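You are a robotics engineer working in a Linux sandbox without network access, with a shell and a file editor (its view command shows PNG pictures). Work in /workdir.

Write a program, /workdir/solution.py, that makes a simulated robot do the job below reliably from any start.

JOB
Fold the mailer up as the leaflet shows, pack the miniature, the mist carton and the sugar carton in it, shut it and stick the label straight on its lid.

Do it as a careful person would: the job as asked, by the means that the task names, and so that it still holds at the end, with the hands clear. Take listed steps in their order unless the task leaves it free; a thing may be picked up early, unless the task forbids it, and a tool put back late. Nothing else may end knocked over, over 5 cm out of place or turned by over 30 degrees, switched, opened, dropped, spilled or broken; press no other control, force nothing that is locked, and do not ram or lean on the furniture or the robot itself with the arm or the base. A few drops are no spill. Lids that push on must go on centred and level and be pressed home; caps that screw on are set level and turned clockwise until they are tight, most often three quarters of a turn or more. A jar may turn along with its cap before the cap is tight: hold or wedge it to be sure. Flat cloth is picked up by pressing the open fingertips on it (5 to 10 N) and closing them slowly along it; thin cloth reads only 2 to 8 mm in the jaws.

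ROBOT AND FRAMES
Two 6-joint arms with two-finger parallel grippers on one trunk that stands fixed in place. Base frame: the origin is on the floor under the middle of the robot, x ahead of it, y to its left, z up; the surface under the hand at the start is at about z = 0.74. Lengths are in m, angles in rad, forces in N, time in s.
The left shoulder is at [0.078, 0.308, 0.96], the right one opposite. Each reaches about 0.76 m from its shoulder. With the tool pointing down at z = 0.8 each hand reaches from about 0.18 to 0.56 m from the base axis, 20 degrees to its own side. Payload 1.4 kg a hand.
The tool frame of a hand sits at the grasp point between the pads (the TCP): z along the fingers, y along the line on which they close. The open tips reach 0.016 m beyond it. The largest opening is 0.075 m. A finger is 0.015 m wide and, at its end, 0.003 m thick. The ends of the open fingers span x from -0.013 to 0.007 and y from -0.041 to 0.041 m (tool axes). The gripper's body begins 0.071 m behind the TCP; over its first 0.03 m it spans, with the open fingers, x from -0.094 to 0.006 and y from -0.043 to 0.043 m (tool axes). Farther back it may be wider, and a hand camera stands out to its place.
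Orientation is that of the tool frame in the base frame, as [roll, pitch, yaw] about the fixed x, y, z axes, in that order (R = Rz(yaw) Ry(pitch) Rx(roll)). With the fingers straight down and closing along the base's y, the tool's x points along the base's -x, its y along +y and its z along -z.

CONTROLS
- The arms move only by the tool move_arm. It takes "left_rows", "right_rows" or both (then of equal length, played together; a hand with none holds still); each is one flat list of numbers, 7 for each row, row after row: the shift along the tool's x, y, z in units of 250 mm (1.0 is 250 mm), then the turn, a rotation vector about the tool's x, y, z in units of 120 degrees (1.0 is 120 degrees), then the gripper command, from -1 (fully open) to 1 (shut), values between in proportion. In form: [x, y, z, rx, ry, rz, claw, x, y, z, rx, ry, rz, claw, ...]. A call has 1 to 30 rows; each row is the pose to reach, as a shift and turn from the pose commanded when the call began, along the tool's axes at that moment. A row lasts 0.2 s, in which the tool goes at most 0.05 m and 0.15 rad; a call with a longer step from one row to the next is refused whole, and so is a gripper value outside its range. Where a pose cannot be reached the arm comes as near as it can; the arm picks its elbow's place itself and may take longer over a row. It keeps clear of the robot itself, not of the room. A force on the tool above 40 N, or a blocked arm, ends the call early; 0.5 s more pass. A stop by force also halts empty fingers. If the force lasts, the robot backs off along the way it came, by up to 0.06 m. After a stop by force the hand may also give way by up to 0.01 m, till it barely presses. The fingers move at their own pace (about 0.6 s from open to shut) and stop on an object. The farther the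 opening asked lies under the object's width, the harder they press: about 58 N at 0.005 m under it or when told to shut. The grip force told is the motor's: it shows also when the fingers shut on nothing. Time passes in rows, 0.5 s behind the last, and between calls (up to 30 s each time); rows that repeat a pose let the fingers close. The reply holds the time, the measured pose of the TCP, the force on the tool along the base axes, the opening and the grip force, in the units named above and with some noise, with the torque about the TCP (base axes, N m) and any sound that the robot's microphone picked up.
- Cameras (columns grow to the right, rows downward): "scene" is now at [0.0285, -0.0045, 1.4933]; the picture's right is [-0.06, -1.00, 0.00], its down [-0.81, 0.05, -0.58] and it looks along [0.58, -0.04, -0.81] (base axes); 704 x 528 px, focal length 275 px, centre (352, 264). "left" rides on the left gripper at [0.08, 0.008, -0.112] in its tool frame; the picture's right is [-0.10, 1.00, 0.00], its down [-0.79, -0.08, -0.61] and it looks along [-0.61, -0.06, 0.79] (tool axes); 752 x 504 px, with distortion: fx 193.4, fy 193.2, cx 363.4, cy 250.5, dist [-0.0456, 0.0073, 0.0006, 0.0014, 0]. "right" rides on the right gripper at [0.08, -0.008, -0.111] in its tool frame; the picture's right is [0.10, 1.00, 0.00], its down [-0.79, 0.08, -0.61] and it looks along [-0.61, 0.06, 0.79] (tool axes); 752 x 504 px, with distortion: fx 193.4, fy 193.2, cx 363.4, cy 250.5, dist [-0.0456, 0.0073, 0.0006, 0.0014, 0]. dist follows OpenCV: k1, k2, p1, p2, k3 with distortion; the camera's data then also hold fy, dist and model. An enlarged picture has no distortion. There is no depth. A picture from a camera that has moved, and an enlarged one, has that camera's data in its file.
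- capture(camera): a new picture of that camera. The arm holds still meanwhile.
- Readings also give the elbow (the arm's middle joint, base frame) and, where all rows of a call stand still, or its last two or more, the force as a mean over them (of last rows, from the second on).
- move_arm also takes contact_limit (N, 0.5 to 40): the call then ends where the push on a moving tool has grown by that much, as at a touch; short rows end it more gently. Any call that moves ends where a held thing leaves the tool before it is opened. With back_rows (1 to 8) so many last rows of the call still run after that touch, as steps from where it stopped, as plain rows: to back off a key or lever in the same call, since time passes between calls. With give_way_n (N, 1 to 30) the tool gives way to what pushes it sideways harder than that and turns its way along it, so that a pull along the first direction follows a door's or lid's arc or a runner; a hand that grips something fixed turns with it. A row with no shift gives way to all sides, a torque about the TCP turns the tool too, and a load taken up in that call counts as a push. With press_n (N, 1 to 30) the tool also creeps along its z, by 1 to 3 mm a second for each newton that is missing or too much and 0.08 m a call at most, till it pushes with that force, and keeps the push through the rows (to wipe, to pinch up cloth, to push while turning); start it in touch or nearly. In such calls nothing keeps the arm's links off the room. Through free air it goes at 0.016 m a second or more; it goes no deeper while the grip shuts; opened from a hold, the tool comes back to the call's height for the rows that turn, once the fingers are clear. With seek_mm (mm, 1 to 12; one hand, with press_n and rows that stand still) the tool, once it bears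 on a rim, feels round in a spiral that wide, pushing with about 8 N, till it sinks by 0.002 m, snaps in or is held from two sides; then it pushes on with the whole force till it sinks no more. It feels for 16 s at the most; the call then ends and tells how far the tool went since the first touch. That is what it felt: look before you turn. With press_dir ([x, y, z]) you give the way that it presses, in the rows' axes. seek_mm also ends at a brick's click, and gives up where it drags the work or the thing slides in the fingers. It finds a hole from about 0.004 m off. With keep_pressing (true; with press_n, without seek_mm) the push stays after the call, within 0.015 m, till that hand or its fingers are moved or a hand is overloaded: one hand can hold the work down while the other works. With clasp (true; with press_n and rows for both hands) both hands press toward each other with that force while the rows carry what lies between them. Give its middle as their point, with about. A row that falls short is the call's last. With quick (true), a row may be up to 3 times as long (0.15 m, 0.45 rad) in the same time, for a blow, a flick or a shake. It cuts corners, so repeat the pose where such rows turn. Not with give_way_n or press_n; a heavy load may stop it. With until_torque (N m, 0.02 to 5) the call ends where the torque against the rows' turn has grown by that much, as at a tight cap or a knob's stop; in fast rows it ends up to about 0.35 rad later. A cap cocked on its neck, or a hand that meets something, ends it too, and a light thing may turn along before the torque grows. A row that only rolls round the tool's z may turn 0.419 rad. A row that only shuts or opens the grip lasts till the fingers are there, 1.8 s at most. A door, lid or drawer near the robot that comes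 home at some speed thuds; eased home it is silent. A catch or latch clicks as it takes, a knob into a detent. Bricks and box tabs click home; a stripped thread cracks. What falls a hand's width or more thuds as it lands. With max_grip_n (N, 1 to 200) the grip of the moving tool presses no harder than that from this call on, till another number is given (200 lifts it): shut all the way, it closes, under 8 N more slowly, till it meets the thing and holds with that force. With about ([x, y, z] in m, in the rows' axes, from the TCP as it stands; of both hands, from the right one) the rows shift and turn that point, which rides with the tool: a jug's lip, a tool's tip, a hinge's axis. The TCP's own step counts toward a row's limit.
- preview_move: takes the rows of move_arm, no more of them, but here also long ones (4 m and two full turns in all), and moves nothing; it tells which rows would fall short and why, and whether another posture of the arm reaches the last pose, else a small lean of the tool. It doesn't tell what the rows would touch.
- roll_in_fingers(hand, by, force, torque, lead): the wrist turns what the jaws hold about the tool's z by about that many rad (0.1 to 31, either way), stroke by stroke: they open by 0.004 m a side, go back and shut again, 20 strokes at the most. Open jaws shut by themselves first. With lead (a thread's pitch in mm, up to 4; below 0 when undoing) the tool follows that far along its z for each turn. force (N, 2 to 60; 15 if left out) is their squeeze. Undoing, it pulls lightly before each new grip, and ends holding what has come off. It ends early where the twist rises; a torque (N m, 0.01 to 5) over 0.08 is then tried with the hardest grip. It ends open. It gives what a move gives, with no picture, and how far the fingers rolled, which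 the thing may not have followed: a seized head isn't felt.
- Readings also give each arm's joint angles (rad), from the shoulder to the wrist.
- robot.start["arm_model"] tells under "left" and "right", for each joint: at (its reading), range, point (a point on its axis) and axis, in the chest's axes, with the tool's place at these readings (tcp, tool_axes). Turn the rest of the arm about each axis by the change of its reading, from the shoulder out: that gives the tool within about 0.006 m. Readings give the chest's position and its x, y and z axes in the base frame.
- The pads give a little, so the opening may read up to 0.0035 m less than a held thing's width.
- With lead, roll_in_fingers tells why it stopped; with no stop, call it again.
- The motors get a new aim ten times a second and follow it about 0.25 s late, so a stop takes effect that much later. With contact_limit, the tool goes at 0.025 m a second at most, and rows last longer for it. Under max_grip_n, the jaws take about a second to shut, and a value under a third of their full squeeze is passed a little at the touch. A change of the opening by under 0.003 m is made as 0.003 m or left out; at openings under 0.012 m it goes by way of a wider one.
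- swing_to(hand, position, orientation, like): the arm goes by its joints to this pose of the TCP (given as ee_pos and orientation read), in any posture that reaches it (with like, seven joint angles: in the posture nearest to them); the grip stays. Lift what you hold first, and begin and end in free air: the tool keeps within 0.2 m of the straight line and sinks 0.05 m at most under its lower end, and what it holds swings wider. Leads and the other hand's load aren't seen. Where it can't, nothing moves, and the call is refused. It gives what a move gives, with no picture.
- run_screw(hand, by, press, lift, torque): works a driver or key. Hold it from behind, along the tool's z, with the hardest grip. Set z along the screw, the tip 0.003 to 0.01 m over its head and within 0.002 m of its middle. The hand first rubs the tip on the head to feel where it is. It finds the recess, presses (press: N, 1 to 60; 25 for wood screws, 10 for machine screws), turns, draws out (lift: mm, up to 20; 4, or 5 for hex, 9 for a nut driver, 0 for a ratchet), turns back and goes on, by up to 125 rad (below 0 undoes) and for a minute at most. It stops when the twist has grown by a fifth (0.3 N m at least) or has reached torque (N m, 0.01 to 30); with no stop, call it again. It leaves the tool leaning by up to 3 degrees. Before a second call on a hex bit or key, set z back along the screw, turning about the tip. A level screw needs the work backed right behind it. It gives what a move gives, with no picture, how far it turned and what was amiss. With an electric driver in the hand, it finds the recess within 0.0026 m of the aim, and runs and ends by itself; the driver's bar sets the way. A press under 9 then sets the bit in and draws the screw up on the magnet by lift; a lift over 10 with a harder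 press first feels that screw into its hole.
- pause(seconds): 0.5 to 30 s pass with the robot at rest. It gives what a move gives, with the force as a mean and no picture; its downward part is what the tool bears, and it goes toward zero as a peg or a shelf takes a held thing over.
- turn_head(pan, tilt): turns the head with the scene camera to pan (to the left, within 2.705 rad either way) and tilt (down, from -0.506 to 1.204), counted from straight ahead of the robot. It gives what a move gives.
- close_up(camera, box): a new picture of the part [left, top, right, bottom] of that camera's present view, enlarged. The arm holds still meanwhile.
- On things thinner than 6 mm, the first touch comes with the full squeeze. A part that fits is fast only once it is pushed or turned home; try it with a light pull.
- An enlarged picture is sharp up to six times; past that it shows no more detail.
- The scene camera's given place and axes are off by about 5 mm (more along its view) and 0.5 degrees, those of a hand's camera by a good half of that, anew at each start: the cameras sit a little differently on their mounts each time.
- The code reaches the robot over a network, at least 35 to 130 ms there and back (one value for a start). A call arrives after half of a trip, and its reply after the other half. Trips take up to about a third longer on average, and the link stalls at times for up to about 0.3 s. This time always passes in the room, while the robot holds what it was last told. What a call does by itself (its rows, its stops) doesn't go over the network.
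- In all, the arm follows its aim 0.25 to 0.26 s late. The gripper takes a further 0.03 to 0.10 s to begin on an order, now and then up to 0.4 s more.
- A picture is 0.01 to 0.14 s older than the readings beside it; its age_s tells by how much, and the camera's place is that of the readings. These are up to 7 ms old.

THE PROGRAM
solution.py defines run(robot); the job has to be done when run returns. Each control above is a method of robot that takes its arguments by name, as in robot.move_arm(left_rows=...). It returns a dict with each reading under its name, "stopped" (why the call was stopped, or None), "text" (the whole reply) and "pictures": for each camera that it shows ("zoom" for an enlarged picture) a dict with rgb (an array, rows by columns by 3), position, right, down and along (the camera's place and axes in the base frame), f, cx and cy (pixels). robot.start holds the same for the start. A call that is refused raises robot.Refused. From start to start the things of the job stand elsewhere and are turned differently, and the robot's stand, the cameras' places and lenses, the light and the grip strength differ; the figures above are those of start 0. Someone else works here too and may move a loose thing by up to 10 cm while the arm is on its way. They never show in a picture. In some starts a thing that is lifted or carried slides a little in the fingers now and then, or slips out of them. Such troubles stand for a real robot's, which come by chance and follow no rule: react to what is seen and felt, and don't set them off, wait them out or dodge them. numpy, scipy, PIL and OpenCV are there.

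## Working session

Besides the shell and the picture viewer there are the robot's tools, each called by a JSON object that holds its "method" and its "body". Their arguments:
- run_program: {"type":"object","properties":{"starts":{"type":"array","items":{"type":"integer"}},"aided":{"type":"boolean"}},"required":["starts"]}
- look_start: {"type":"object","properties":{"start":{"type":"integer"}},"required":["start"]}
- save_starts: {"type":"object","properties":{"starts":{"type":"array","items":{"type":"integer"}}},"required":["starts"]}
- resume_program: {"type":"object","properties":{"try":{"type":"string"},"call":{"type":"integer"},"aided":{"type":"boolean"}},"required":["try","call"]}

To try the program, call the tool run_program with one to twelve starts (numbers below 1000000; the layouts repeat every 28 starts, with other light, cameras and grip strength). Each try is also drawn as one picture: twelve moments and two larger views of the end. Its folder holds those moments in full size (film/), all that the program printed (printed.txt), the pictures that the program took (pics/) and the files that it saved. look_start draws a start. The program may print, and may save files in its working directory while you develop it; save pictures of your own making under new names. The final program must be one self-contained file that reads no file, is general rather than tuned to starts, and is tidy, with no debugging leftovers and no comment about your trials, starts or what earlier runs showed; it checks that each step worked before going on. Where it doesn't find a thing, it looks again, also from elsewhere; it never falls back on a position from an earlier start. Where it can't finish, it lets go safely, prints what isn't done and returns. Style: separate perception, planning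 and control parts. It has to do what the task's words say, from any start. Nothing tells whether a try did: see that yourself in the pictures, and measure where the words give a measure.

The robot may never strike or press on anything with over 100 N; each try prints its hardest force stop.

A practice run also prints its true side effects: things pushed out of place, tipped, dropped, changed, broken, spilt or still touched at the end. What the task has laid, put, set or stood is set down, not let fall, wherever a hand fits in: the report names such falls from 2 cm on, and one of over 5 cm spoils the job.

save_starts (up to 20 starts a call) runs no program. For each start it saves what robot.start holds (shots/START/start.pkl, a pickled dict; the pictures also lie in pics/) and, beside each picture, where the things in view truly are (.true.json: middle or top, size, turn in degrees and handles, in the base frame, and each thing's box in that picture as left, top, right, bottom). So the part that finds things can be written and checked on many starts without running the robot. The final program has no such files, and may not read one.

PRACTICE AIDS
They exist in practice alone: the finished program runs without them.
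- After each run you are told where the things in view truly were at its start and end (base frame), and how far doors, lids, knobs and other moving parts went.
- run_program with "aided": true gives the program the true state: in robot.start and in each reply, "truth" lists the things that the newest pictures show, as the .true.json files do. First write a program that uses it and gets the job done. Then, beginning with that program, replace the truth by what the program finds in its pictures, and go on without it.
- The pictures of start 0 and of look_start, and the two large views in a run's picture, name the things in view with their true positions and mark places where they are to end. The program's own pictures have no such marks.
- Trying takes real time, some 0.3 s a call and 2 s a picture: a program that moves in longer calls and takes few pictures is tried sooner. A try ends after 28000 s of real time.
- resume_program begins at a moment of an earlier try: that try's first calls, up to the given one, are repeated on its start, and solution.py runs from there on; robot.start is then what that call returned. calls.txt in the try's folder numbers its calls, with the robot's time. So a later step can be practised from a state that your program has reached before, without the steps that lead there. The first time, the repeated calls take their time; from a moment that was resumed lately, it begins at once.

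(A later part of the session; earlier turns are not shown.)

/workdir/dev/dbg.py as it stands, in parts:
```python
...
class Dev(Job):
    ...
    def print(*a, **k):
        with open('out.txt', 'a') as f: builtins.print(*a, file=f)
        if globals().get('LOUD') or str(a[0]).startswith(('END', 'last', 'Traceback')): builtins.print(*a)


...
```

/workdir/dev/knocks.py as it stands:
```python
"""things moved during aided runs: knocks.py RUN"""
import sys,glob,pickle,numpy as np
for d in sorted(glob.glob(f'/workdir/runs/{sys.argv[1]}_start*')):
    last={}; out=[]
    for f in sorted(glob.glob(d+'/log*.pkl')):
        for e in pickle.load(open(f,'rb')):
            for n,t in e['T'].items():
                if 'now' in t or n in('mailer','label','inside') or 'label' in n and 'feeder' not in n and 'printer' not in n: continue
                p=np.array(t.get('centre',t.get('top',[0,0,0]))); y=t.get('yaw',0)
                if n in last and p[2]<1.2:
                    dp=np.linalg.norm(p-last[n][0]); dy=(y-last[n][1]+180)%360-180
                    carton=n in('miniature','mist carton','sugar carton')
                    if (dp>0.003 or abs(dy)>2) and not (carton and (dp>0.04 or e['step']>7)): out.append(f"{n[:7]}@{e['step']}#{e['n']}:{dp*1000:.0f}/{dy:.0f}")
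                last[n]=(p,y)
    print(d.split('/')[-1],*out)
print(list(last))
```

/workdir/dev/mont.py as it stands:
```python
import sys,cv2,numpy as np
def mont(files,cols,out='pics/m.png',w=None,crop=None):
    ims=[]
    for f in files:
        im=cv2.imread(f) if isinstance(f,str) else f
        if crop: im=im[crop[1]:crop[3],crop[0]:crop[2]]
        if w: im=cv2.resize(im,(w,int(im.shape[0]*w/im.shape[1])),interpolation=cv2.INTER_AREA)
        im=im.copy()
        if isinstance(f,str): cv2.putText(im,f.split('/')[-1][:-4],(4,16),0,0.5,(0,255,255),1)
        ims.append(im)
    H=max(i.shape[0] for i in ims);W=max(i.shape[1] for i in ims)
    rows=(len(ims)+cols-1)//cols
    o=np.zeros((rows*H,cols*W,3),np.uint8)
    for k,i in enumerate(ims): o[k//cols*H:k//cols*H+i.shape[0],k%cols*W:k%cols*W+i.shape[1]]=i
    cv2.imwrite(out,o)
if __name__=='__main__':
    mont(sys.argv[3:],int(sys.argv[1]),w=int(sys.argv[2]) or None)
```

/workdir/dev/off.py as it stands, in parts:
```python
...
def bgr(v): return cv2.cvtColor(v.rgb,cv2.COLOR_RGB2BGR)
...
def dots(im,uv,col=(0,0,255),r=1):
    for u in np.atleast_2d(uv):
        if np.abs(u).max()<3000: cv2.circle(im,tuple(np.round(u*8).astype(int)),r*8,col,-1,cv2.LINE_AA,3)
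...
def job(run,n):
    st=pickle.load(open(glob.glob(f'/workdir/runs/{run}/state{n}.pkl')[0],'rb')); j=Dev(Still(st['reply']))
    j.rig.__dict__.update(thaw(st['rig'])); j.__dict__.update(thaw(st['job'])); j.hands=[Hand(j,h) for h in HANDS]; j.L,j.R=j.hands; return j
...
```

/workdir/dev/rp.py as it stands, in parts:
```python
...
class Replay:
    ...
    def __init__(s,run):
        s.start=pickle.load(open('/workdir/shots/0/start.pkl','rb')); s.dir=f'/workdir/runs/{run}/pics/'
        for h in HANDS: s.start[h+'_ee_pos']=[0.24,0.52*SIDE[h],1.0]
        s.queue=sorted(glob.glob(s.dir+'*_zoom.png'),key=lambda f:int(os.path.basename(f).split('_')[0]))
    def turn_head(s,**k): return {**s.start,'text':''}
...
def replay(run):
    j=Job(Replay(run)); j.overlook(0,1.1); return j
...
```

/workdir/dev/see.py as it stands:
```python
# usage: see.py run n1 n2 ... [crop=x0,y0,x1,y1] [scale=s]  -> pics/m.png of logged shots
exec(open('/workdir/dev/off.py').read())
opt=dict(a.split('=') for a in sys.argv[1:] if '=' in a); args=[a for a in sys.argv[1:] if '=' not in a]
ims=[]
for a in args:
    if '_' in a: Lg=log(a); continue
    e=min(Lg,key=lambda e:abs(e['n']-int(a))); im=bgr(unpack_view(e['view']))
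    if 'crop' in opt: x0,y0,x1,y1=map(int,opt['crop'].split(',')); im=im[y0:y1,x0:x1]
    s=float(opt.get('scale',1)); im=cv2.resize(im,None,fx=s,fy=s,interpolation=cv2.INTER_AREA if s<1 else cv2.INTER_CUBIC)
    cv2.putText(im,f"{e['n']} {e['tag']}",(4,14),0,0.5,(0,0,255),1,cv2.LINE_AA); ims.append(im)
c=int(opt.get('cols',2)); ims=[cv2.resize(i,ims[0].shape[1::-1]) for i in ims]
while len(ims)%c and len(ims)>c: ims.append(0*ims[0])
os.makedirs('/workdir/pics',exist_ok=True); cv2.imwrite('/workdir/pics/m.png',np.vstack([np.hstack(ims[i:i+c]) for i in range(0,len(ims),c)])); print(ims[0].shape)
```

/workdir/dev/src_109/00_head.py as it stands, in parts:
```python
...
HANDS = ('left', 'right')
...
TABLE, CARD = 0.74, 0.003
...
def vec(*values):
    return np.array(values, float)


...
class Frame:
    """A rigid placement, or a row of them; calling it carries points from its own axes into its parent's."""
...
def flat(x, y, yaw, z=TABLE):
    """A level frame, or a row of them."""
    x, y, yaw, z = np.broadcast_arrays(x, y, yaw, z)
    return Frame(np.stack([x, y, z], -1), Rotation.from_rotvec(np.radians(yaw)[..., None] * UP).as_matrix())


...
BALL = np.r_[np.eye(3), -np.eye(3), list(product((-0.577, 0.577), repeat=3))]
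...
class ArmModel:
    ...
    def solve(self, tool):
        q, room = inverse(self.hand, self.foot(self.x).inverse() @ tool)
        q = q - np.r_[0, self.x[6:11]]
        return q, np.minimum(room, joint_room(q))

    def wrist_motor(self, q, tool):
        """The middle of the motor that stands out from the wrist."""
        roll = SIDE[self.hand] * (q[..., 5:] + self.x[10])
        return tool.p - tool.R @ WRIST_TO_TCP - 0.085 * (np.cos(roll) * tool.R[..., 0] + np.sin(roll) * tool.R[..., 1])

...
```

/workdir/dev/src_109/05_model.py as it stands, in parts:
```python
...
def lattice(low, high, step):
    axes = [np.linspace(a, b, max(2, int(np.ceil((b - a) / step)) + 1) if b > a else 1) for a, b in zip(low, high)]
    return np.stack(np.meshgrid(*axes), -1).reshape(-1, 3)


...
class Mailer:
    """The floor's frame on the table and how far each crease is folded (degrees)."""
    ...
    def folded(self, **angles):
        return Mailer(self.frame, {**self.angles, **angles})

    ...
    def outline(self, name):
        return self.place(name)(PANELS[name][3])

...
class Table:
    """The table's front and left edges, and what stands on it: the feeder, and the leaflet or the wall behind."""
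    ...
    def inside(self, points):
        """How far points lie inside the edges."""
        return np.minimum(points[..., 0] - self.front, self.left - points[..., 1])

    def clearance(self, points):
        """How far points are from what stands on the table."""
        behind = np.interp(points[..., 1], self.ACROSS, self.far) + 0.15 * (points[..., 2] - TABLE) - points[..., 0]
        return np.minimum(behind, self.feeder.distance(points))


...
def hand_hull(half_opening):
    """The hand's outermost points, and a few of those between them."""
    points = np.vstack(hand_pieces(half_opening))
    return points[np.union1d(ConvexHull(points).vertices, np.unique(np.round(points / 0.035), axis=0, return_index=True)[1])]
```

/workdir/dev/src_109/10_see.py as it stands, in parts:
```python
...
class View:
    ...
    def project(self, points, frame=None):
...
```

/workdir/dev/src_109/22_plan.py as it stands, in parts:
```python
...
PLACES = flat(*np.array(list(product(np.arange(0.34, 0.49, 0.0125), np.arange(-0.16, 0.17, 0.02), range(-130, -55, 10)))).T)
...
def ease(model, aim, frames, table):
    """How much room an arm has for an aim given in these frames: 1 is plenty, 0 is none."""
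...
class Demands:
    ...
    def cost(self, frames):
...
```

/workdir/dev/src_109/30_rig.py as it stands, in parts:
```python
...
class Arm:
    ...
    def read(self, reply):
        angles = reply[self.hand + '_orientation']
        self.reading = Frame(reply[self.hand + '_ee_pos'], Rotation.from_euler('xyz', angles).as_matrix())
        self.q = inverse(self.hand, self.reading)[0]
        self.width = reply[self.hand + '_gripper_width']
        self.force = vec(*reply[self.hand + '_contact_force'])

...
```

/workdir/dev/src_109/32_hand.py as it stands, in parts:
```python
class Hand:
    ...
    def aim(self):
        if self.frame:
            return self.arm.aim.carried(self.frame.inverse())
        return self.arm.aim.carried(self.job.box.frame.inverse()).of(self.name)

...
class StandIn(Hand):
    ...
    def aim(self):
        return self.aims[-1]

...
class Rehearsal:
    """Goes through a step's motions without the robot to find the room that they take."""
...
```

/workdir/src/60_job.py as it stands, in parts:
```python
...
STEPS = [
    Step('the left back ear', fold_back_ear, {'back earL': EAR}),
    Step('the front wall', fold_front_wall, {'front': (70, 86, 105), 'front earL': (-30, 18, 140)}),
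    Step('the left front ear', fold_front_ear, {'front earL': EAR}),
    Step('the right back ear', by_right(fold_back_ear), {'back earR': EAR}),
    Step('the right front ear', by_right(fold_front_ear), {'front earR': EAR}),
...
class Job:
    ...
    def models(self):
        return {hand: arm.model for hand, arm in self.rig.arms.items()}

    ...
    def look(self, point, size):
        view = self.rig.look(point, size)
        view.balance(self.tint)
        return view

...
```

```bash
cd /workdir && sed -n '1,/^class Obstacles/p' src/22_plan.py; sed -n '/^class Table/,/^def find_table/p' src/12_things.py src/05_model.py
```

```text
# ----------------------------------------------------------------------------------------------
# Planning: routes for the hands, places for the mailer and the cartons
# ----------------------------------------------------------------------------------------------

# The balls round a hand that the robot keeps off itself: middle and radius (mm), and whether they move with a finger.
HAND_BALLS = np.array([(1, 0, 6, 28, 1), (-5, 8, -34, 33, 1), (2, 20, -61, 26, 1), (-83, 13, -63, 34, 1),
                       (-88, 49, -78, 16, 0), (-9, 26, -66, 33, 0), (91, 0, -123, 31, 0), (-46, 0, -185, 44, 0)])
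HEADROOM = 0.015          # between a hand at a carton and the mailer
HANDY = vec(0.36, 0.3, TABLE)   # where the left hand takes a carton most easily
WEIGHT, DRAG = 10., 4.6   # the push of a hand that drags the mailer: down and along, N
STRAY = 0.1               # how far a dragged mailer may get off its path, as a share of the way
PLACES = flat(*np.array(list(product(np.arange(0.34, 0.49, 0.0125), np.arange(-0.16, 0.17, 0.02), range(-130, -55, 10)))).T)


def parked(model):
    return Aim(model.tool(inverse(model.hand, Frame([0.24, 0.52 * SIDE[model.hand], 1.0], DOWN))[0]), OPEN)


def body_room(model, tool, width):
    """How far a hand, as the motors read it, is from where the robot stops it before its platform and the arms' feet."""
    middles = HAND_BALLS[:, :3] / 1000 + np.outer(HAND_BALLS[:, 4], width / 2 * BACK)
    x, y, z = np.moveaxis(tool(np.vstack([middles, middles * (1, -1, 1)])), -1, 0)
    platform = np.hypot(np.maximum(x - 0.145, 0), np.maximum(np.abs(z - 0.826) - 0.025, 0))
    foot = np.hypot(x - 0.078, np.abs(y) - 0.308) - 0.042
    return (np.minimum(platform, foot) - np.tile(HAND_BALLS[:, 3], 2) / 1000).min(-1) - model.shyness


def ease(model, aim, frames, table):
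    """How much room an arm has for an aim given in these frames: 1 is plenty, 0 is none."""
    tool = frames @ aim.frame
    q, room = model.solve(tool)
    rooms = [room / 0.15]
    if table:
        rooms.append((table.clearance(tool(hand_hull(round(aim.width * 500)))).min(-1) - 0.006) / 0.025)
        rooms.append(table.clearance(model.wrist_motor(q, tool)[..., None, :] + 0.034 * BALL).min(-1) / 0.02)
    told = aim.frame
    if aim.push.any():
        usual = flat(0.41, 0., -90.) if frames.p.ndim > 1 else frames
        q = inverse(model.hand, usual @ aim.frame)[0]
        told = usual.inverse() @ forward(model.hand, q + levers(model.hand, q) @ usual.R @ aim.push / STIFFNESS)
        rooms.append(model.solve(frames @ told)[1] / 0.1)
    margin = 0.0003 * np.linalg.norm(aim.push)
    rooms.append((body_room(model, model.foot(model.x).inverse() @ frames @ told, aim.width) - margin) / 0.022)
    return np.minimum(np.min(rooms, 0), 1.)


def thinned(aims):
    """Those of the aims that differ enough from each other."""
    kept, marks = [], np.zeros((0, 12))
    for aim in aims:
        mark = np.r_[aim.frame(0.1 * np.eye(3)).ravel(), 0.003 * aim.push]
        if np.all(np.abs(marks - mark).max(1) > 0.009):
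            kept, marks = kept + [aim], np.vstack([marks, mark])
    return kept


class Demands:
    """The room that a step takes: the hands' aims and the mailer's shape in the mailer's frame, and whether it fetches a carton."""

    def __init__(self, aims, shape, fetches, models, table):
        self.aims, self.shape, self.models, self.table = {hand: thinned(aims[hand]) for hand in HANDS}, shape, models, table
        self.corners, self.fetches = shape.corners, fetches
        low = [aim.frame(np.vstack(hand_pieces(round(aim.width * 500)))) for hand in HANDS for aim in self.aims[hand]]
        points = np.vstack([shape.points, *low])
        self.footprint = np.unique(np.round(points[points[:, 2] < 0.034] * (100, 100, 0)), axis=0) / 100
        self.costs = self.cost(PLACES)

    def cost(self, frames):
        least = np.minimum(self.table.clearance(frames(self.corners)).min(1) / 0.02,
                           self.table.inside(frames(self.shape.outline('floor'))).min(1) / 0.025)
        least = np.minimum(least, 1.)
        for hand in HANDS:
            for aim in self.aims[hand]:
                left = least > -0.5
                if left.any():
                    least[left] = np.minimum(least[left], ease(self.models[hand], aim, frames[left], self.table))
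        askew = ((frames.p[:, 0] - 0.41) / 0.15) ** 2 + ((frames.p[:, 0] - 0.41) / 0.09) ** 6 + (wrap(frames.yaw + 90) / 70) ** 2
        return 6 * (1 - np.maximum(least, -0.5)) ** 3 + 20 * (least < 0) + askew + 6 * self.fetches * np.maximum(frames.p[:, 1], 0)


def plan_places(here, demands, reluctance):
    """A place for the mailer for each of the coming steps: with room to work, and few moves between them."""
    spots = Frame(np.vstack([PLACES.p, [here.p]]), np.concatenate([PLACES.R, [here.R]]))
    ahead = [np.zeros(len(spots.p))]
    for step in demands[::-1]:
        ahead.insert(0, np.r_[step.costs, step.cost(spots[-1:])] + np.minimum(ahead[0], ahead[0].min() + 1.2))
    places = [here]
    for costs in ahead[:-1]:
        way = np.linalg.norm(spots.p - places[-1].p, axis=1) + np.abs(wrap(spots.yaw - places[-1].yaw)) / 400
        places.append(spots[np.argmin(costs + (way > 1e-6) * (reluctance if len(places) == 1 else 1.) + 2 * way)])
    return places[1:]


def slide_path(box, target, table):
    """Frames that take the mailer to a place, clear of what stands on the table and never far over its edge."""
    shape = Mailer(Frame(), box.angles)
    points = np.vstack([shape.corners, shape.points[::4]])
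    middle, turn = shape.points.mean(0) * (1, 1, 0), wrap(target.yaw - box.frame.yaw)
    first, last = box.frame(middle), target(middle)
    share = np.linspace(0, 1, 4 + int(abs(turn) / 6 + np.linalg.norm(last - first) / 0.02))
    wanted = min(STRAY * (np.linalg.norm(last - first) + abs(turn) / 230), 0.045)
    best = (-np.inf, None)
    for bow in [np.zeros(3), *lattice((-0.1, -0.12, 0), (0.1, 0.12, 0), 0.025)]:
        for angle in [turn] + [turn - 360 * np.sign(turn)] * int(abs(turn) > 120):
            x, y, _ = (first + share[:, None] * (last - first) + np.minimum(4 * np.minimum(share, 1 - share), 1)[:, None] * bow).T
            path = flat(x, y, box.frame.yaw + share * angle) @ Frame(-middle)
            clear = table.clearance(path(points)).min(1)
            room = np.minimum(clear, np.minimum(x - table.front, x - 0.25) - 0.04)
            score = np.mean(0.4 * np.minimum(clear, wanted) + np.minimum(room, 0.015) + 3 * np.minimum(room, 0))
            best = max(best, (score - 0.02 * np.linalg.norm(bow) - abs(angle) * 1e-5, path), key=lambda pair: pair[0])
    return best[1]


def sure_part(box, path, table):
    """As much of a path as the mailer may be dragged unseen without straying into something."""
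    points = path(Mailer(Frame(), box.angles).points)
    way = np.cumsum(np.r_[0, np.linalg.norm(np.diff(points, axis=0), axis=-1).max(1)])
    return path[:np.argmin(np.r_[(way < 0.1) | (table.clearance(points).min(1) > STRAY * way), False])]


def stroke_length(model, aim, path, table):
    """For how many frames of a path a hand can keep an aim; the fraction added tells the room that it has to spare."""
    room = np.min([ease(model, aim, path, table), ease(model, aim.shifted(0.025 * UP), path, table),
                   body_room(model, model.foot(model.x).inverse() @ path @ aim.frame, aim.width) / 0.04,
                   table.inside(path(aim.tips[None]))[:, 0] / 0.04], 0)
    count = np.argmin(np.r_[room > np.clip(room[0] - 0.1, 0.25, 0.55), False])
    return count + 0.45 * room[:max(count, 1)].min()


def slide_grip(obstacles, touches, path):
    """An aim for each hand, in the mailer's frame, with which they can drag it farthest, and how far that is; or None."""
    options, models = {hand: [] for hand in HANDS}, {hand: obstacles[hand].model for hand in HANDS}
    for hand in HANDS:
        for aim in (touch.of(hand) for touch in touches):
            length = stroke_length(models[hand], aim, path, obstacles[hand].table)
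            if length >= 2 and obstacles[hand].clearance(aim.carried(path[0]).shifted(0.02 * UP)) > 0.011:
                options[hand].append((length, aim))

    def merit(pair):
        (a, left), (b, right) = pair
        return min(int(a), int(b)) + 6 * (min(a % 1, 0.3) + min(b % 1, 0.3)) + 4 * min(np.linalg.norm(left.tips - right.tips), 0.3)

    def body(hand, aim):
        postures = [models[hand].solve(aim.shifted(up * UP).frame)[0] for up in (0, 0.03)]
        return np.vstack([part for q in postures for part in models[hand].parts(q, aim.width)])

    for (a, left), (b, right) in sorted(product(*options.values()), key=merit, reverse=True):
        grip, count = {'left': left, 'right': right}, min(int(a), int(b))
        if np.linalg.norm(left.tips - right.tips) > 0.13:
            bodies = ([body(hand, aim.carried(path[k])) for hand, aim in grip.items()] for k in (count - 1, 0, count // 2))
            if all(cKDTree(one).query(two, distance_upper_bound=0.1)[0].min() > 0.06 for one, two in bodies):
                return grip, count
    return None


class Obstacles:
class Table:
    """The table's front and left edges, and what stands on it: the feeder, and the leaflet or the wall behind."""

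    ACROSS = np.arange(-0.75, 0.75, 0.005)

    def __init__(self, front, left, far, feeder):
        self.front, self.left, self.feeder = front, left, feeder
        far = np.where(self.ACROSS < left - 0.02, far, np.interp(left - 0.02, self.ACROSS, far))
        self.far = grey_erosion(far, structure=-3 * np.abs(np.arange(-0.1, 0.101, 0.005)))

    def inside(self, points):
        """How far points lie inside the edges."""
        return np.minimum(points[..., 0] - self.front, self.left - points[..., 1])

    def clearance(self, points):
        """How far points are from what stands on the table."""
        behind = np.interp(points[..., 1], self.ACROSS, self.far) + 0.15 * (points[..., 2] - TABLE) - points[..., 0]
        return np.minimum(behind, self.feeder.distance(points))


# Height over the fingertip, the finger's two edges (tool x) and its thickness there, in mm.
FINGER = np.array([(0, -6, 4, 2.5), (4, -11, 6, 3), (16, -22, 6, 4.5), (28, -34, 6, 6), (48, -58, 6, 14), (60, -78, 6, 19),
                   (68, -98, 6, 22), (86, -98, 6, 22)]) / 1000


@lru_cache(maxsize=None)
def hand_pieces(half_opening):
    """Points on the fingers, the body, the motor, the camera and its stalk in the tool's frame (opening in mm)."""
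    finger = []
    for up in np.r_[0:0.03:0.005, 0.03:0.087:0.008]:
        a, b, thick = (np.interp(up, FINGER[:, 0], FINGER[:, k]) for k in (1, 2, 3))
        finger += [(x, half_opening / 1000 + t, TIP - up) for x in np.linspace(a, b, 2 + int((b - a) / 0.014)) for t in (0, thick)]
    motor = [(-0.044 + 0.03 * cos(a), 0.03 * sin(a), z) for a in range(0, 360, 45) for z in np.arange(-0.2, -0.095, 0.02)]
    return [np.array(finger), finger * vec(1, -1, 1), lattice(mm(-94, -43, -100), mm(6, 43, -71), 0.018), np.array(motor),
            lattice(mm(62, -26, -140), mm(104, 26, -100), 0.02), lattice(mm(-15, -8, -140), mm(75, 8, -125), 0.02)]


@lru_cache(maxsize=None)
def hand_hull(half_opening):
    """The hand's outermost points, and a few of those between them."""
    points = np.vstack(hand_pieces(half_opening))
    return points[np.union1d(ConvexHull(points).vertices, np.unique(np.round(points / 0.035), axis=0, return_index=True)[1])]
```

```bash
cd /workdir && cat > dev/why.py <<'EOF'
# why.py RUN STATE STEP [x,y,yaw ...] : what limits a step at these places
exec(open('/workdir/dev/off.py').read())
def parts(model,aim,F,table):
    tool=F@aim.frame; q,room=model.solve(tool); o={'joint':room/0.15,'hull':(table.clearance(tool(hand_hull(round(aim.width*500)))).min(-1)-0.006)/0.025,
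      'wrist':table.clearance(model.wrist_motor(q,tool)[...,None,:]+0.034*BALL).min(-1)/0.02,'all':ease(model,aim,F,table),'notable':ease(model,aim,F,None)}
    return ' '.join(f'{k} {float(v):.2f}' for k,v in o.items())+f' q {q.round(2)}'
def demands(j):
    shapes=[Mailer(Frame())]
    for s in STEPS: shapes.append(shapes[-1].folded(**s.usual))
    return lambda k: Rehearsal(j,STEPS[k],shapes[k]).demands
def why(j,d,F):
    print(F.p[:2].round(3),round(F.yaw),'cost %.1f'%d.cost(Frame([F.p],[F.R]))[0],'corners %.2f'%(j.table.clearance(F(d.corners)).min()/0.02),'inside %.2f'%(j.table.inside(F(d.shape.outline('floor'))).min()/0.025))
    for h in HANDS:
        e=[float(ease(j.models[h],a,F,j.table)) for a in d.aims[h]]; a=d.aims[h][int(np.argmin(e))]
        print('   ',h,(a.tips*1000).round(),a.push.round(),parts(j.models[h],a,F,j.table))
if __name__=='__main__':
    j=job(sys.argv[1],int(sys.argv[2])); d=demands(j)(int(sys.argv[3]))
    print('feeder',j.table.feeder.frame.p.round(3),'front',round(j.table.front,3),'far',j.table.far[90:220:20].round(2))
    for i in np.argsort(d.costs)[:2]: why(j,d,PLACES[i])
    for a in sys.argv[4:]: why(j,d,flat(*map(float,a.split(','))))
EOF
python3 dev/why.py 110_start417 693 6 0.461,-0.021,-77; python3 dev/why.py 110_start443 563 5 0.33,-0.005,-90; sed -n '/^== 5/,$p' runs/110_start443/out.txt | grep -a -E "slid|room|==" | cut -c1-100 | sed -n 5,14p;  python3 dev/see.py 110_start443 667 690 110_start417 711 cols=3 scale=0.7
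```

```text
feeder [ 0.392 -0.261  0.74 ] front 0.265 far [0.89 0.89 0.89 0.89 0.89 0.69 0.69]
[ 0.453 -0.02 ] -80 cost 28.3 corners -0.11 inside 5.02
    left [-90. -25.  90.] [-0.  0.  0.] joint 5.76 hull 8.82 wrist 14.08 all 1.00 notable 1.00 q [0.64 0.51 1.71 0.63 1.79 0.73]
    right [255.   5.  50.] [0. 0. 0.] joint 0.15 hull 1.57 wrist 9.87 all 0.15 notable 0.15 q [-0.21  1.39  0.55  1.51  0.72 -0.34]
[0.415 0.16 ] -70 cost 29.1 corners 6.97 inside 2.98
    left [-90. -25.  90.] [-0.  0.  0.] joint 5.10 hull 10.84 wrist 13.82 all 1.00 notable 1.00 q [0.25 0.09 2.28 0.43 1.74 0.52]
    right [255.   5.   8.] [0. 0. 0.] joint 0.00 hull -0.15 wrist 8.60 all -0.15 notable 0.00 q [ 0.18  1.61  0.26  1.34  0.68 -0.01]
[ 0.461 -0.021] -77 cost 40.4 corners 0.90 inside 5.19
    left [-90. -25.  90.] [-0.  0.  0.] joint 5.56 hull 8.58 wrist 13.93 all 1.00 notable 1.00 q [0.64 0.53 1.67 0.66 1.8  0.78]
    right [255.   5.  50.] [0. 0. 0.] joint -1.12 hull 2.01 wrist 10.48 all -1.12 notable -1.12 q [-0.19  1.54  0.24  1.7   0.73 -0.39]
feeder [ 0.437 -0.307  0.74 ] front 0.195 far [0.79 0.79 0.79 0.79 0.56 0.56 0.56]
[ 0.39 -0.02] -90 cost 33.6 corners -0.31 inside 5.94
    left [-55. -50.  90.] [-0.  0.  0.] joint 6.09 hull 8.02 wrist 14.87 all 1.00 notable 1.00 q [ 0.68  0.45  1.84  0.62  1.22 -0.88]
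    right [90. 24. 34.] [ -0.  -0. -20.] joint 4.39 hull 4.08 wrist 11.10 all -0.31 notable -0.31 q [ 0.61  0.41  2.4  -0.37  1.96  0.42]
[ 0.415 -0.14 ] -90 cost 40.3 corners -1.86 inside 6.94
    left [ 40. 144. 156.] [-0.  1. -1.] joint -1.08 hull 4.62 wrist 14.06 all -1.13 notable -1.13 q [ 0.73  1.32  0.24  0.79  1.35 -0.53]
    right [90. 71. 35.] [0. 0. 0.] joint 2.52 hull -0.25 wrist 8.15 all -0.25 notable 1.00 q [0.12 0.96 1.19 0.99 1.54 0.08]
[ 0.33  -0.005] -90 cost 41.0 corners 1.03 inside 3.54
    left [-100.    6.   24.] [-15.  -2. -11.] joint 7.00 hull 6.73 wrist 14.17 all -0.21 notable -0.21 q [0.71 0.53 2.   0.46 1.86 0.63]
    right [90. 24. 34.] [ -0.  -0. -20.] joint 3.49 hull 5.59 wrist 12.36 all -1.62 notable -1.62 q [ 0.78  0.32  2.53 -0.34  2.07  0.58]
#712 slid 5/5 to [0.32  0.002] -90
#735 slid 6/6 to [ 0.33  -0.001] -90
#758 slid 5/5 to [0.319 0.001] -90
#781 slid 6/6 to [ 0.33  -0.002] -90
#804 slid 5/5 to [0.32  0.001] -90
#827 slid 5/5 to [0.318 0.002] -90
#850 slid 6/6 to [ 0.33  -0.002] -90
#873 slid 5/5 to [0.32  0.001] -90
#896 slid 6/6 to [ 0.33  -0.002] -90
== 5 the back and left walls state907 t=1138
(370, 493, 3)
```

View /workdir/pics/m.png

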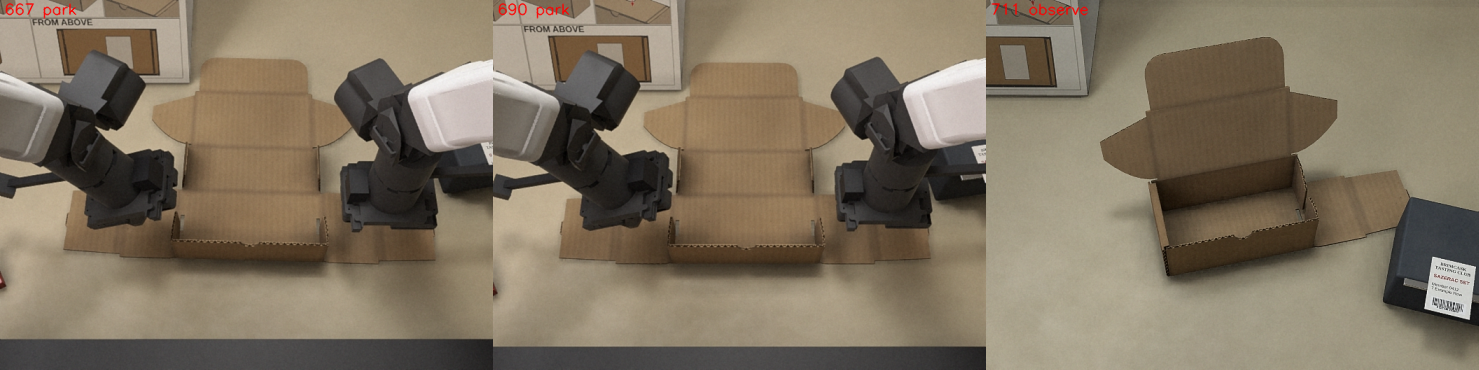

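```bash
cd /workdir && python3 dev/why.py 110_start417 693 6 0.40,0.16,-90 0.40,0.12,-90 0.41,0.18,-90 0.41,0.10,-80 0.44,0.04,-80 | tail -15; python3 dev/why.py 110_start443 563 5 0.41,0.0,-100 0.42,0.02,-100 0.405,-0.01,-95 | tail -9; sed -n 1,200p dev/mc.py
```

```text
[0.4  0.16] -90 cost 40.3 corners 5.80 inside 3.54
    left [-90. -25.  90.] [-0.  0.  0.] joint 5.21 hull 10.57 wrist 13.20 all 1.00 notable 1.00 q [0.16 0.11 2.27 0.38 1.6  0.1 ]
    right [255.   5.   8.] [0. 0. 0.] joint 4.68 hull -0.77 wrist 3.11 all -0.77 notable 1.00 q [0.16 0.81 1.97 0.04 0.74 0.49]
[0.4  0.12] -90 cost 40.3 corners 3.81 inside 3.54
    left [-90. -25.  90.] [-0.  0.  0.] joint 5.48 hull 10.57 wrist 13.88 all 1.00 notable 1.00 q [0.3  0.14 2.23 0.39 1.64 0.23]
    right [255.   5.   8.] [0. 0. 0.] joint 4.49 hull -1.43 wrist 3.06 all -1.43 notable 1.00 q [0.05 0.82 1.95 0.17 0.71 0.34]
[0.41 0.18] -90 cost 4.3 corners 6.84 inside 3.94
    left [-90. -25.  90.] [-0.  0.  0.] joint 5.40 hull 10.17 wrist 12.67 all 1.00 notable 1.00 q [0.09 0.13 2.24 0.38 1.58 0.03]
    right [255.   5.   8.] [0. 0. 0.] joint 4.79 hull 0.10 wrist 3.50 all 0.10 notable 1.00 q [0.21 0.84 1.91 0.02 0.75 0.55]
[0.41 0.1 ] -80 cost 40.3 corners 3.29 inside 3.32
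    left [-90. -25.  90.] [-0.  0.  0.] joint 5.72 hull 10.90 wrist 17.90 all 1.00 notable 1.00 q [0.4  0.17 2.19 0.44 1.73 0.49]
    right [255.   5.   8.] [0. 0. 0.] joint 3.59 hull -0.77 wrist 5.95 all -0.77 notable 1.00 q [0.03 1.07 1.37 0.73 0.69 0.02]
[0.44 0.04] -80 cost 40.3 corners 0.80 inside 4.52
    left [-90. -25.  90.] [-0.  0.  0.] joint 6.45 hull 10.97 wrist 16.52 all 1.00 notable 1.00 q [0.52 0.35 1.94 0.53 1.76 0.61]
    right [215.   5.   8.] [0. 0. 0.] joint 2.39 hull -0.77 wrist 7.20 all -0.77 notable 1.00 q [-0.02  1.17  1.16  0.89  0.69 -0.05]
[0.41 0.  ] -100 cost 40.3 corners -2.39 inside 6.12
    left [-255.    5.    8.] [-0.  0.  0.] joint 2.27 hull 0.01 wrist -2.34 all -2.34 notable 1.00 q [-0.17  1.19  1.14  1.1   0.71 -0.35]
    right [90. 24. 34.] [ -0.  -0. -20.] joint 5.37 hull 5.24 wrist 12.42 all 0.31 notable 0.31 q [ 0.69  0.48  2.25 -0.18  2.11  0.65]
[0.42 0.02] -100 cost 40.3 corners -2.89 inside 6.52
    left [-255.    5.    8.] [-0.  0.  0.] joint 1.53 hull -0.39 wrist -2.80 all -2.80 notable 1.00 q [-0.21  1.27  0.98  1.22  0.72 -0.41]
    right [90. 24. 34.] [ -0.  -0. -20.] joint 6.03 hull 5.96 wrist 13.22 all 0.83 notable 0.83 q [ 0.71  0.53  2.15 -0.12  2.13  0.68]
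[ 0.405 -0.01 ] -95 cost 40.3 corners -1.64 inside 6.22
    left [-255.    5.    8.] [-0.  0.  0.] joint 4.30 hull 1.33 wrist -0.38 all -0.38 notable 1.00 q [-0.18  1.03  1.49  0.83  0.7  -0.23]
    right [90. 24. 34.] [ -0.  -0. -20.] joint 4.95 hull 4.61 wrist 11.69 all 0.17 notable 0.17 q [ 0.64  0.45  2.31 -0.28  2.04  0.52]
"""Monte Carlo of the planner: mc.py first last [v]"""
import os; os.environ['OMP_NUM_THREADS']=os.environ['OPENBLAS_NUM_THREADS']='1'
SRC=os.environ.get('SRC','/workdir/src')
_t=open('/workdir/dev/off.py').read().replace('/workdir/src',SRC); exec(_t)
exec(open('/workdir/dev/dry.py').read().split('\n',1)[1].split('def drag_carton')[0])
import io,contextlib
cv2.setNumThreads(1)
RUNS="083_start140 083_start141 080_start58 080_start59 087_start144 087_start33 087_start174 076_start7 097_start288 087_start177 080_start10 097_start291 083_start152 083_start153 087_start154 080_start15 087_start156 097_start297 087_start186 087_start187".split()
def first(r): return job(r,min(int(f.split('state')[-1][:-4]) for f in glob.glob(f'/workdir/runs/{r}/state*.pkl')))
def fits(j,c,name,gap):
    pts=np.vstack([j.box.points]+[o.points for n,o in j.cartons.items() if n!=name]); pts=pts[pts[:,2]<TABLE+0.03]
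    return c.distance(pts*(1,1,0)+TABLE*UP).min()>gap and j.table.inside(c.corners).min()>-0.015 and j.table.clearance(c.corners).min()>0.012
def where(): return [f'{f.name}:{f.lineno}' for f in traceback.extract_stack() if '/4' in f.filename]
class World(Fake):
    def preview_move(s,**k):
        for h in HANDS:
            if h+'_rows' in k:
                for i,r in enumerate(np.reshape(k[h+'_rows'],(-1,7))):
                    F=s.F[h]@Frame(r[:3]*.25,rotv(r[3:6]*np.radians(120)))
                    if F.p[0]<0.36 and body_room(s.zero,F,s.w[h])<s.margin: return {'text':f'{h} hand would fall short: row {i+1} body'}
        return {'text':''}
    def move_arm(s,**k):
        r=Fake.move_arm(s,**k); j=s.j
        P={h:np.vstack(j.models[h].parts(j.rig.arms[h].goal,s.w[h])[1:]) for h in HANDS}
        for h in HANDS:
            if h+'_rows' in k:
                if j.table.clearance(P[h]).min()<-0.001 and j.step!=14: j.warn.add(f'hit{j.step}'); print('   HIT',h,where(),round(j.table.clearance(P[h]).min(),3),P[h][j.table.clearance(P[h]).argmin()],[round(float(j.table.clearance(p).min()),3) for p in j.models[h].parts(j.rig.arms[h].goal,s.w[h])])
                for n,c in j.cartons.items():
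                    if n!=j.busy and c.distance(P[h]).min()<-0.002: j.warn.add(f'knock{j.step}'); print('   KNOCK',n,h,where(),round(c.distance(P[h]).min(),3),P[h][c.distance(P[h]).argmin()],c.distance(P[h]).argmin())
        return r
class MC(Dry):
    busy=None
    def note(s,t,*h):
        if h: return
        if t and t.startswith(('slid','drawn')):
            s.box=Mailer(s.box.frame@flat(*s.rng.normal(0,([.007,.005,2.5] if int(t.split()[1].split('/')[0])>6 else [.003,.003,1.2]) if t[0]=='s' else [.003,.003,1.5]),0),s.box.angles); s.slides+=1
            for n,c in s.cartons.items():
                if c.distance(s.box.points).min()<-0.002: s.warn.add(f'shove{s.step}')
        if t and t.startswith('aside'): s.asides+=1
        Dry.note(s,t,*h)
    def begin(s,k):
        if k!=s.step and k: s.box=Mailer(s.box.frame@flat(*s.rng.normal(0,[.003,.003,2] if k not in (8,9,10) else [0,0,0]),0),s.box.angles)
        s.step=k
    def locate(s,n): s.busy=s.busy if n in s.cartons and s.dragging else n; return s.cartons[n]
    dragging=False
    def disturb(s,n):
        if n==s.victim:
            s.victim=None; c=s.cartons[n]
            for _ in range(50):
                a=s.rng.uniform(0,360); d=Block(Frame(s.rng.uniform(.05,.1)*vec(cos(a),sin(a),0))@c.frame@Frame(R=rz(s.rng.uniform(-20,20))),c.size)
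                if fits(s,d,n,0.004): s.cartons[n]=d; print('DISTURB',n,d.frame.p,round(d.frame.yaw)); return True
    def locate_from_hand(s,n,hand):
        s.busy=n
        if not s.disturb(n): s.rig.robot.r.block=s.cartons[n].size[1]
        return s.cartons[n]
def choose_drag(*a,real=choose_drag):
    global LAST; LAST=real(*a); return LAST
def drag_carton(job,name,real=drag_carton):
    c=job.cartons[name]; job.busy=name; job.dragging=True
    try: real(job,name)
    finally: job.dragging=False
    job.drags+=1; print('drag',name,LAST[0] if len(LAST)>2 else '',LAST[-1],LAST[-2].frame.R[:,2].round(2))
    if not job.disturb(name):
        job.cartons[name]=d=Block(Frame(LAST[-1]*job.rng.uniform(.75,1))@c.frame@Frame(R=rz(job.rng.normal(0,8))),c.size)
        for _ in range(40):
            if d.distance(job.box.points).min()>0: break
            job.box=Mailer(Frame(0.004*unit(LAST[-1]))@job.box.frame,job.box.angles); job.warn.add('pushed')
Hand.lag=np.zeros(3); Hand.empty=False
lies_in=lid_is_down=lambda *a:True
label_offset=lambda *a:Frame()
Rig.settle=lambda *a,**k:None
def _done(self,job):
    ok=job.laid==self.carton; job.laid=None
    if ok: job.packed.append(self.carton)
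    job.stand_back(); return ok
Packing.done=_done
def _do(self,job,do=Step.do): job.did=False; do(self,job); job.did=self
def _sdone(self,job):
    if job.did is self: job.box=job.box.folded(**self.usual); return True
    job.box=Mailer(job.box.frame,job.shapes[job.step].angles); job.recognised=True; return False
Step.do=_do; Step.done=Shutting.done=_sdone
Labelling.done=lambda self,job: job.laid=='label'
def _init(self,*a):
    Exception.__init__(self,*a)
    if os.environ.get('TB'): print('   AT',where())
Trouble.__init__=_init
class _E:
    def misfit(s,c): return 0
Rig.hand_view=lambda s,h:(None,Frame())
sight_blank=lambda *a:_E()
def _refit(s,sights): s.count=len(sights)
Arm.refit=_refit
def make(seed):
    rng=np.random.default_rng(seed); np.random.seed(seed); U=rng.uniform
    w=World(); w.zero=ArmModel('left'); w.margin=U(-0.004,0.009); j=MC(w); w.j=j; j.rng=rng; j.warn=set(); j.slides=j.asides=j.drags=0; j.did=None
    s=first(RUNS[seed//2%20]); m=first(RUNS[rng.integers(20)])
    for k in ('tint','label','table','box','cartons'): setattr(j,k,getattr(s,k))
    for h in HANDS: j.rig.arms[h].model.x=m.models[h].x; j.rig.arms[h].restart(j.rig.arms[h].command)
    for n,c in j.cartons.items(): c.size=CARTONS[n]
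    while seed%2:
        f=U(.2,.32); j.label=flat(f+U(.06,.29),U(-.49,-.31),U(-120,-55),0.815)
        j.table=Table(f,U(.42,.63),np.where(Table.ACROSS>U(-.02,.2),f+U(.35,.42),f+.62),feeder_under(j.label)); j.cartons={}
        yaw=U(-135,-60) if U()<.7 else U(-180,180)
        for _ in range(100):
            j.box=Mailer(flat(f+U(.05,.21),U(-.2,.03),yaw))
            if j.table.clearance(j.box.points).min()>0.01 and j.table.inside(j.box.corners).min()>-0.08 and j.box.frame.p[0]>0.255: break
        else: continue
        for n in CARTONS:
            for _ in range(300):
                c=Block(flat(f+U(.02,.33),U(.09,.42) if U()<.9 else U(-.04,.09),U(0,180)),CARTONS[n])
                if fits(j,c,n,0.02): j.cartons[n]=c; break
        if len(j.cartons)==3: break
    j.victim=list(CARTONS)[rng.integers(3)] if U()<.7 else None
    j.tilt,j.skew=max(product((40,33,26),(22,11,0)),key=lambda way:min(0.5,*(ease(j.models['right'],aim,j.label,None) for aim in label_stroke(*way))))
    j.shapes=[Mailer(Frame())]
    for st in STEPS: j.shapes.append(j.shapes[-1].folded(**st.usual))
    return j
def one(seed,verbose=False):
    buf=io.StringIO(); t=time.process_time(); end='ok'
    with contextlib.redirect_stdout(sys.stdout if verbose else buf):
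        j=make(seed); f=lambda F:f'{F.p[0]:.2f},{F.p[1]:.2f},{F.yaw:.0f}'
        print('front %.2f left %.2f'%(j.table.front,j.table.left),np.interp([-.1,0,.1,.2,.4],j.table.ACROSS,j.table.far).round(2),'box',f(j.box.frame),'label',f(j.label),*[f(c.frame) for c in j.cartons.values()],'margin %.3f'%j.rig.robot.r.margin)
        try:
            for h in j.hands:
                j.calibrate(h.within(Frame()))
                if h.arm.count<6: j.warn.add(f'stations{h.arm.count}')
            j.work()
        except Trouble as e: end=f'FAIL@{j.step} {e}'
        except Exception: end='CRASH '+traceback.format_exc()[-300:].replace('\n','|')
    tr=[l.split(': ',1)[1][:45] for l in buf.getvalue().split('\n') if ': ' in l and not l.startswith(' ')]
    print(seed,end[:330 if end[0]=='C' else 70],f's{j.slides} a{j.asides} d{j.drags} cpu{time.process_time()-t:.0f}',*sorted(j.warn),*(f'[{x}]x{tr.count(x)}' for x in dict.fromkeys(tr)),flush=True); return j
if __name__=='__main__':
    a=sys.argv[1:]
    if a[0]=='v': [one(int(s),True) for s in a[1:]]
    elif a[0]=='l': [one(int(s)) for s in a[1:]]
    else: [one(s) for s in range(*map(int,a))]
```

```bash
cd /workdir && sed -n '/^def find_table/,/^def /p' src/12_things.py; grep -n "import" src/00_head.py; grep -n "\.far\|ACROSS" src/*.py dev/dry.py dev/ms.py dev/knocks.py | cut -c1-150; cat > /tmp/tb.py <<'EOF'
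exec(open('/workdir/dev/rp.py').read())
ims=[]
for run in sys.argv[1:]:
    raw={}
    def init(s,front,left,far,feeder,o=Table.__init__): raw['far']=far; o(s,front,left,far,feeder)
    keep=Table.__init__; Table.__init__=init; j=replay(run); Table.__init__=keep
    f=sorted(glob.glob(j.rig.robot.dir+'*_zoom.png'),key=lambda f:int(os.path.basename(f).split('_')[0]))[1]
    j.rig.robot.queue=[f]; v=j.look(vec(.45,0,TABLE),1.05); im=bgr(v).copy()
    P=lattice(vec(.2,-.7,TABLE),vec(1,.7,TABLE),0.003); c=j.table.clearance(P)
    for u in v.project(P[np.abs(c)<0.002]).astype(int): cv2.circle(im,tuple(u),0,(0,0,255),-1)
    dots(im,v.project(np.c_[raw['far'],Table.ACROSS,0*Table.ACROSS+TABLE]),(0,255,0))
    ims.append(im[60:400,100:600])
while len(ims)%3: ims.append(0*ims[0])
cv2.imwrite('/workdir/pics/m.png',np.vstack([np.hstack(ims[i:i+3]) for i in range(0,len(ims),3)]))
EOF
python3 /tmp/tb.py 110_start443 110_start417 110_start440 110_start441 110_start442 110_start436
```

```text
def find_table(view, blank, feeder):
    """How far the bare table reaches round the blank."""
    bare = (view.light > 60) & (view.yellow < 0.06) & (view.red < 0.04)
    bare &= np.where(view.glaring, view.yellow > -0.1, (view.yellow > -0.06) & (view.red > -0.04))
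    on_it = view.covered(feeder.corners, *(Mailer(blank).outline(name) for name in PANELS))
    bare |= cv2.dilate(on_it.astype(np.uint8), np.ones((9, 9))) > 0
    xs = np.arange(0.1, 1.0, 0.005)
    bare, seen = view.rectified(bare.astype(np.uint8), Frame([0, 0, TABLE]), xs, Table.ACROSS)
    patches = cv2.connectedComponents(cv2.morphologyEx(bare & seen, cv2.MORPH_OPEN, np.ones((3, 3))))[1]
    top = binary_fill_holes(patches == patches[np.searchsorted(Table.ACROSS, blank.p[1]), np.searchsorted(xs, blank.p[0])])
    columns = top[:, xs < 0.5].sum(1) > 15
    front = np.median(xs[top[columns].argmax(1)])
    behind = xs > 0.45
    far = grey_closing(xs[behind][np.argmin(np.c_[top[:, behind][:, :-1], np.zeros(len(top))], 1)], 25)
    return Table(front, Table.ACROSS[columns].max(), far, feeder)
2:import re
3:from contextlib import suppress
4:from functools import lru_cache
5:from itertools import cycle, product
7:import cv2
8:import numpy as np
9:from scipy.ndimage import binary_fill_holes, grey_closing, grey_erosion, map_coordinates
10:from scipy.optimize import least_squares, minimize
11:from scipy.spatial import ConvexHull, cKDTree
12:from scipy.spatial.transform import Rotation
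src/05_model.py:129:    ACROSS = np.arange(-0.75, 0.75, 0.005)
src/05_model.py:133:        far = np.where(self.ACROSS < left - 0.02, far, np.interp(left - 0.02, self.ACROSS, far))
src/05_model.py:134:        self.far = grey_erosion(far, structure=-3 * np.abs(np.arange(-0.1, 0.101, 0.005)))
src/05_model.py:142:        behind = np.interp(points[..., 1], self.ACROSS, self.far) + 0.15 * (points[..., 2] - TABLE) - points[..., 0]
src/12_things.py:98:    bare, seen = view.rectified(bare.astype(np.uint8), Frame([0, 0, TABLE]), xs, Table.ACROSS)
src/12_things.py:100:    top = binary_fill_holes(patches == patches[np.searchsorted(Table.ACROSS, blank.p[1]), np.searchsorted(xs, blank.p[0])])
src/12_things.py:105:    return Table(front, Table.ACROSS[columns].max(), far, feeder)
```

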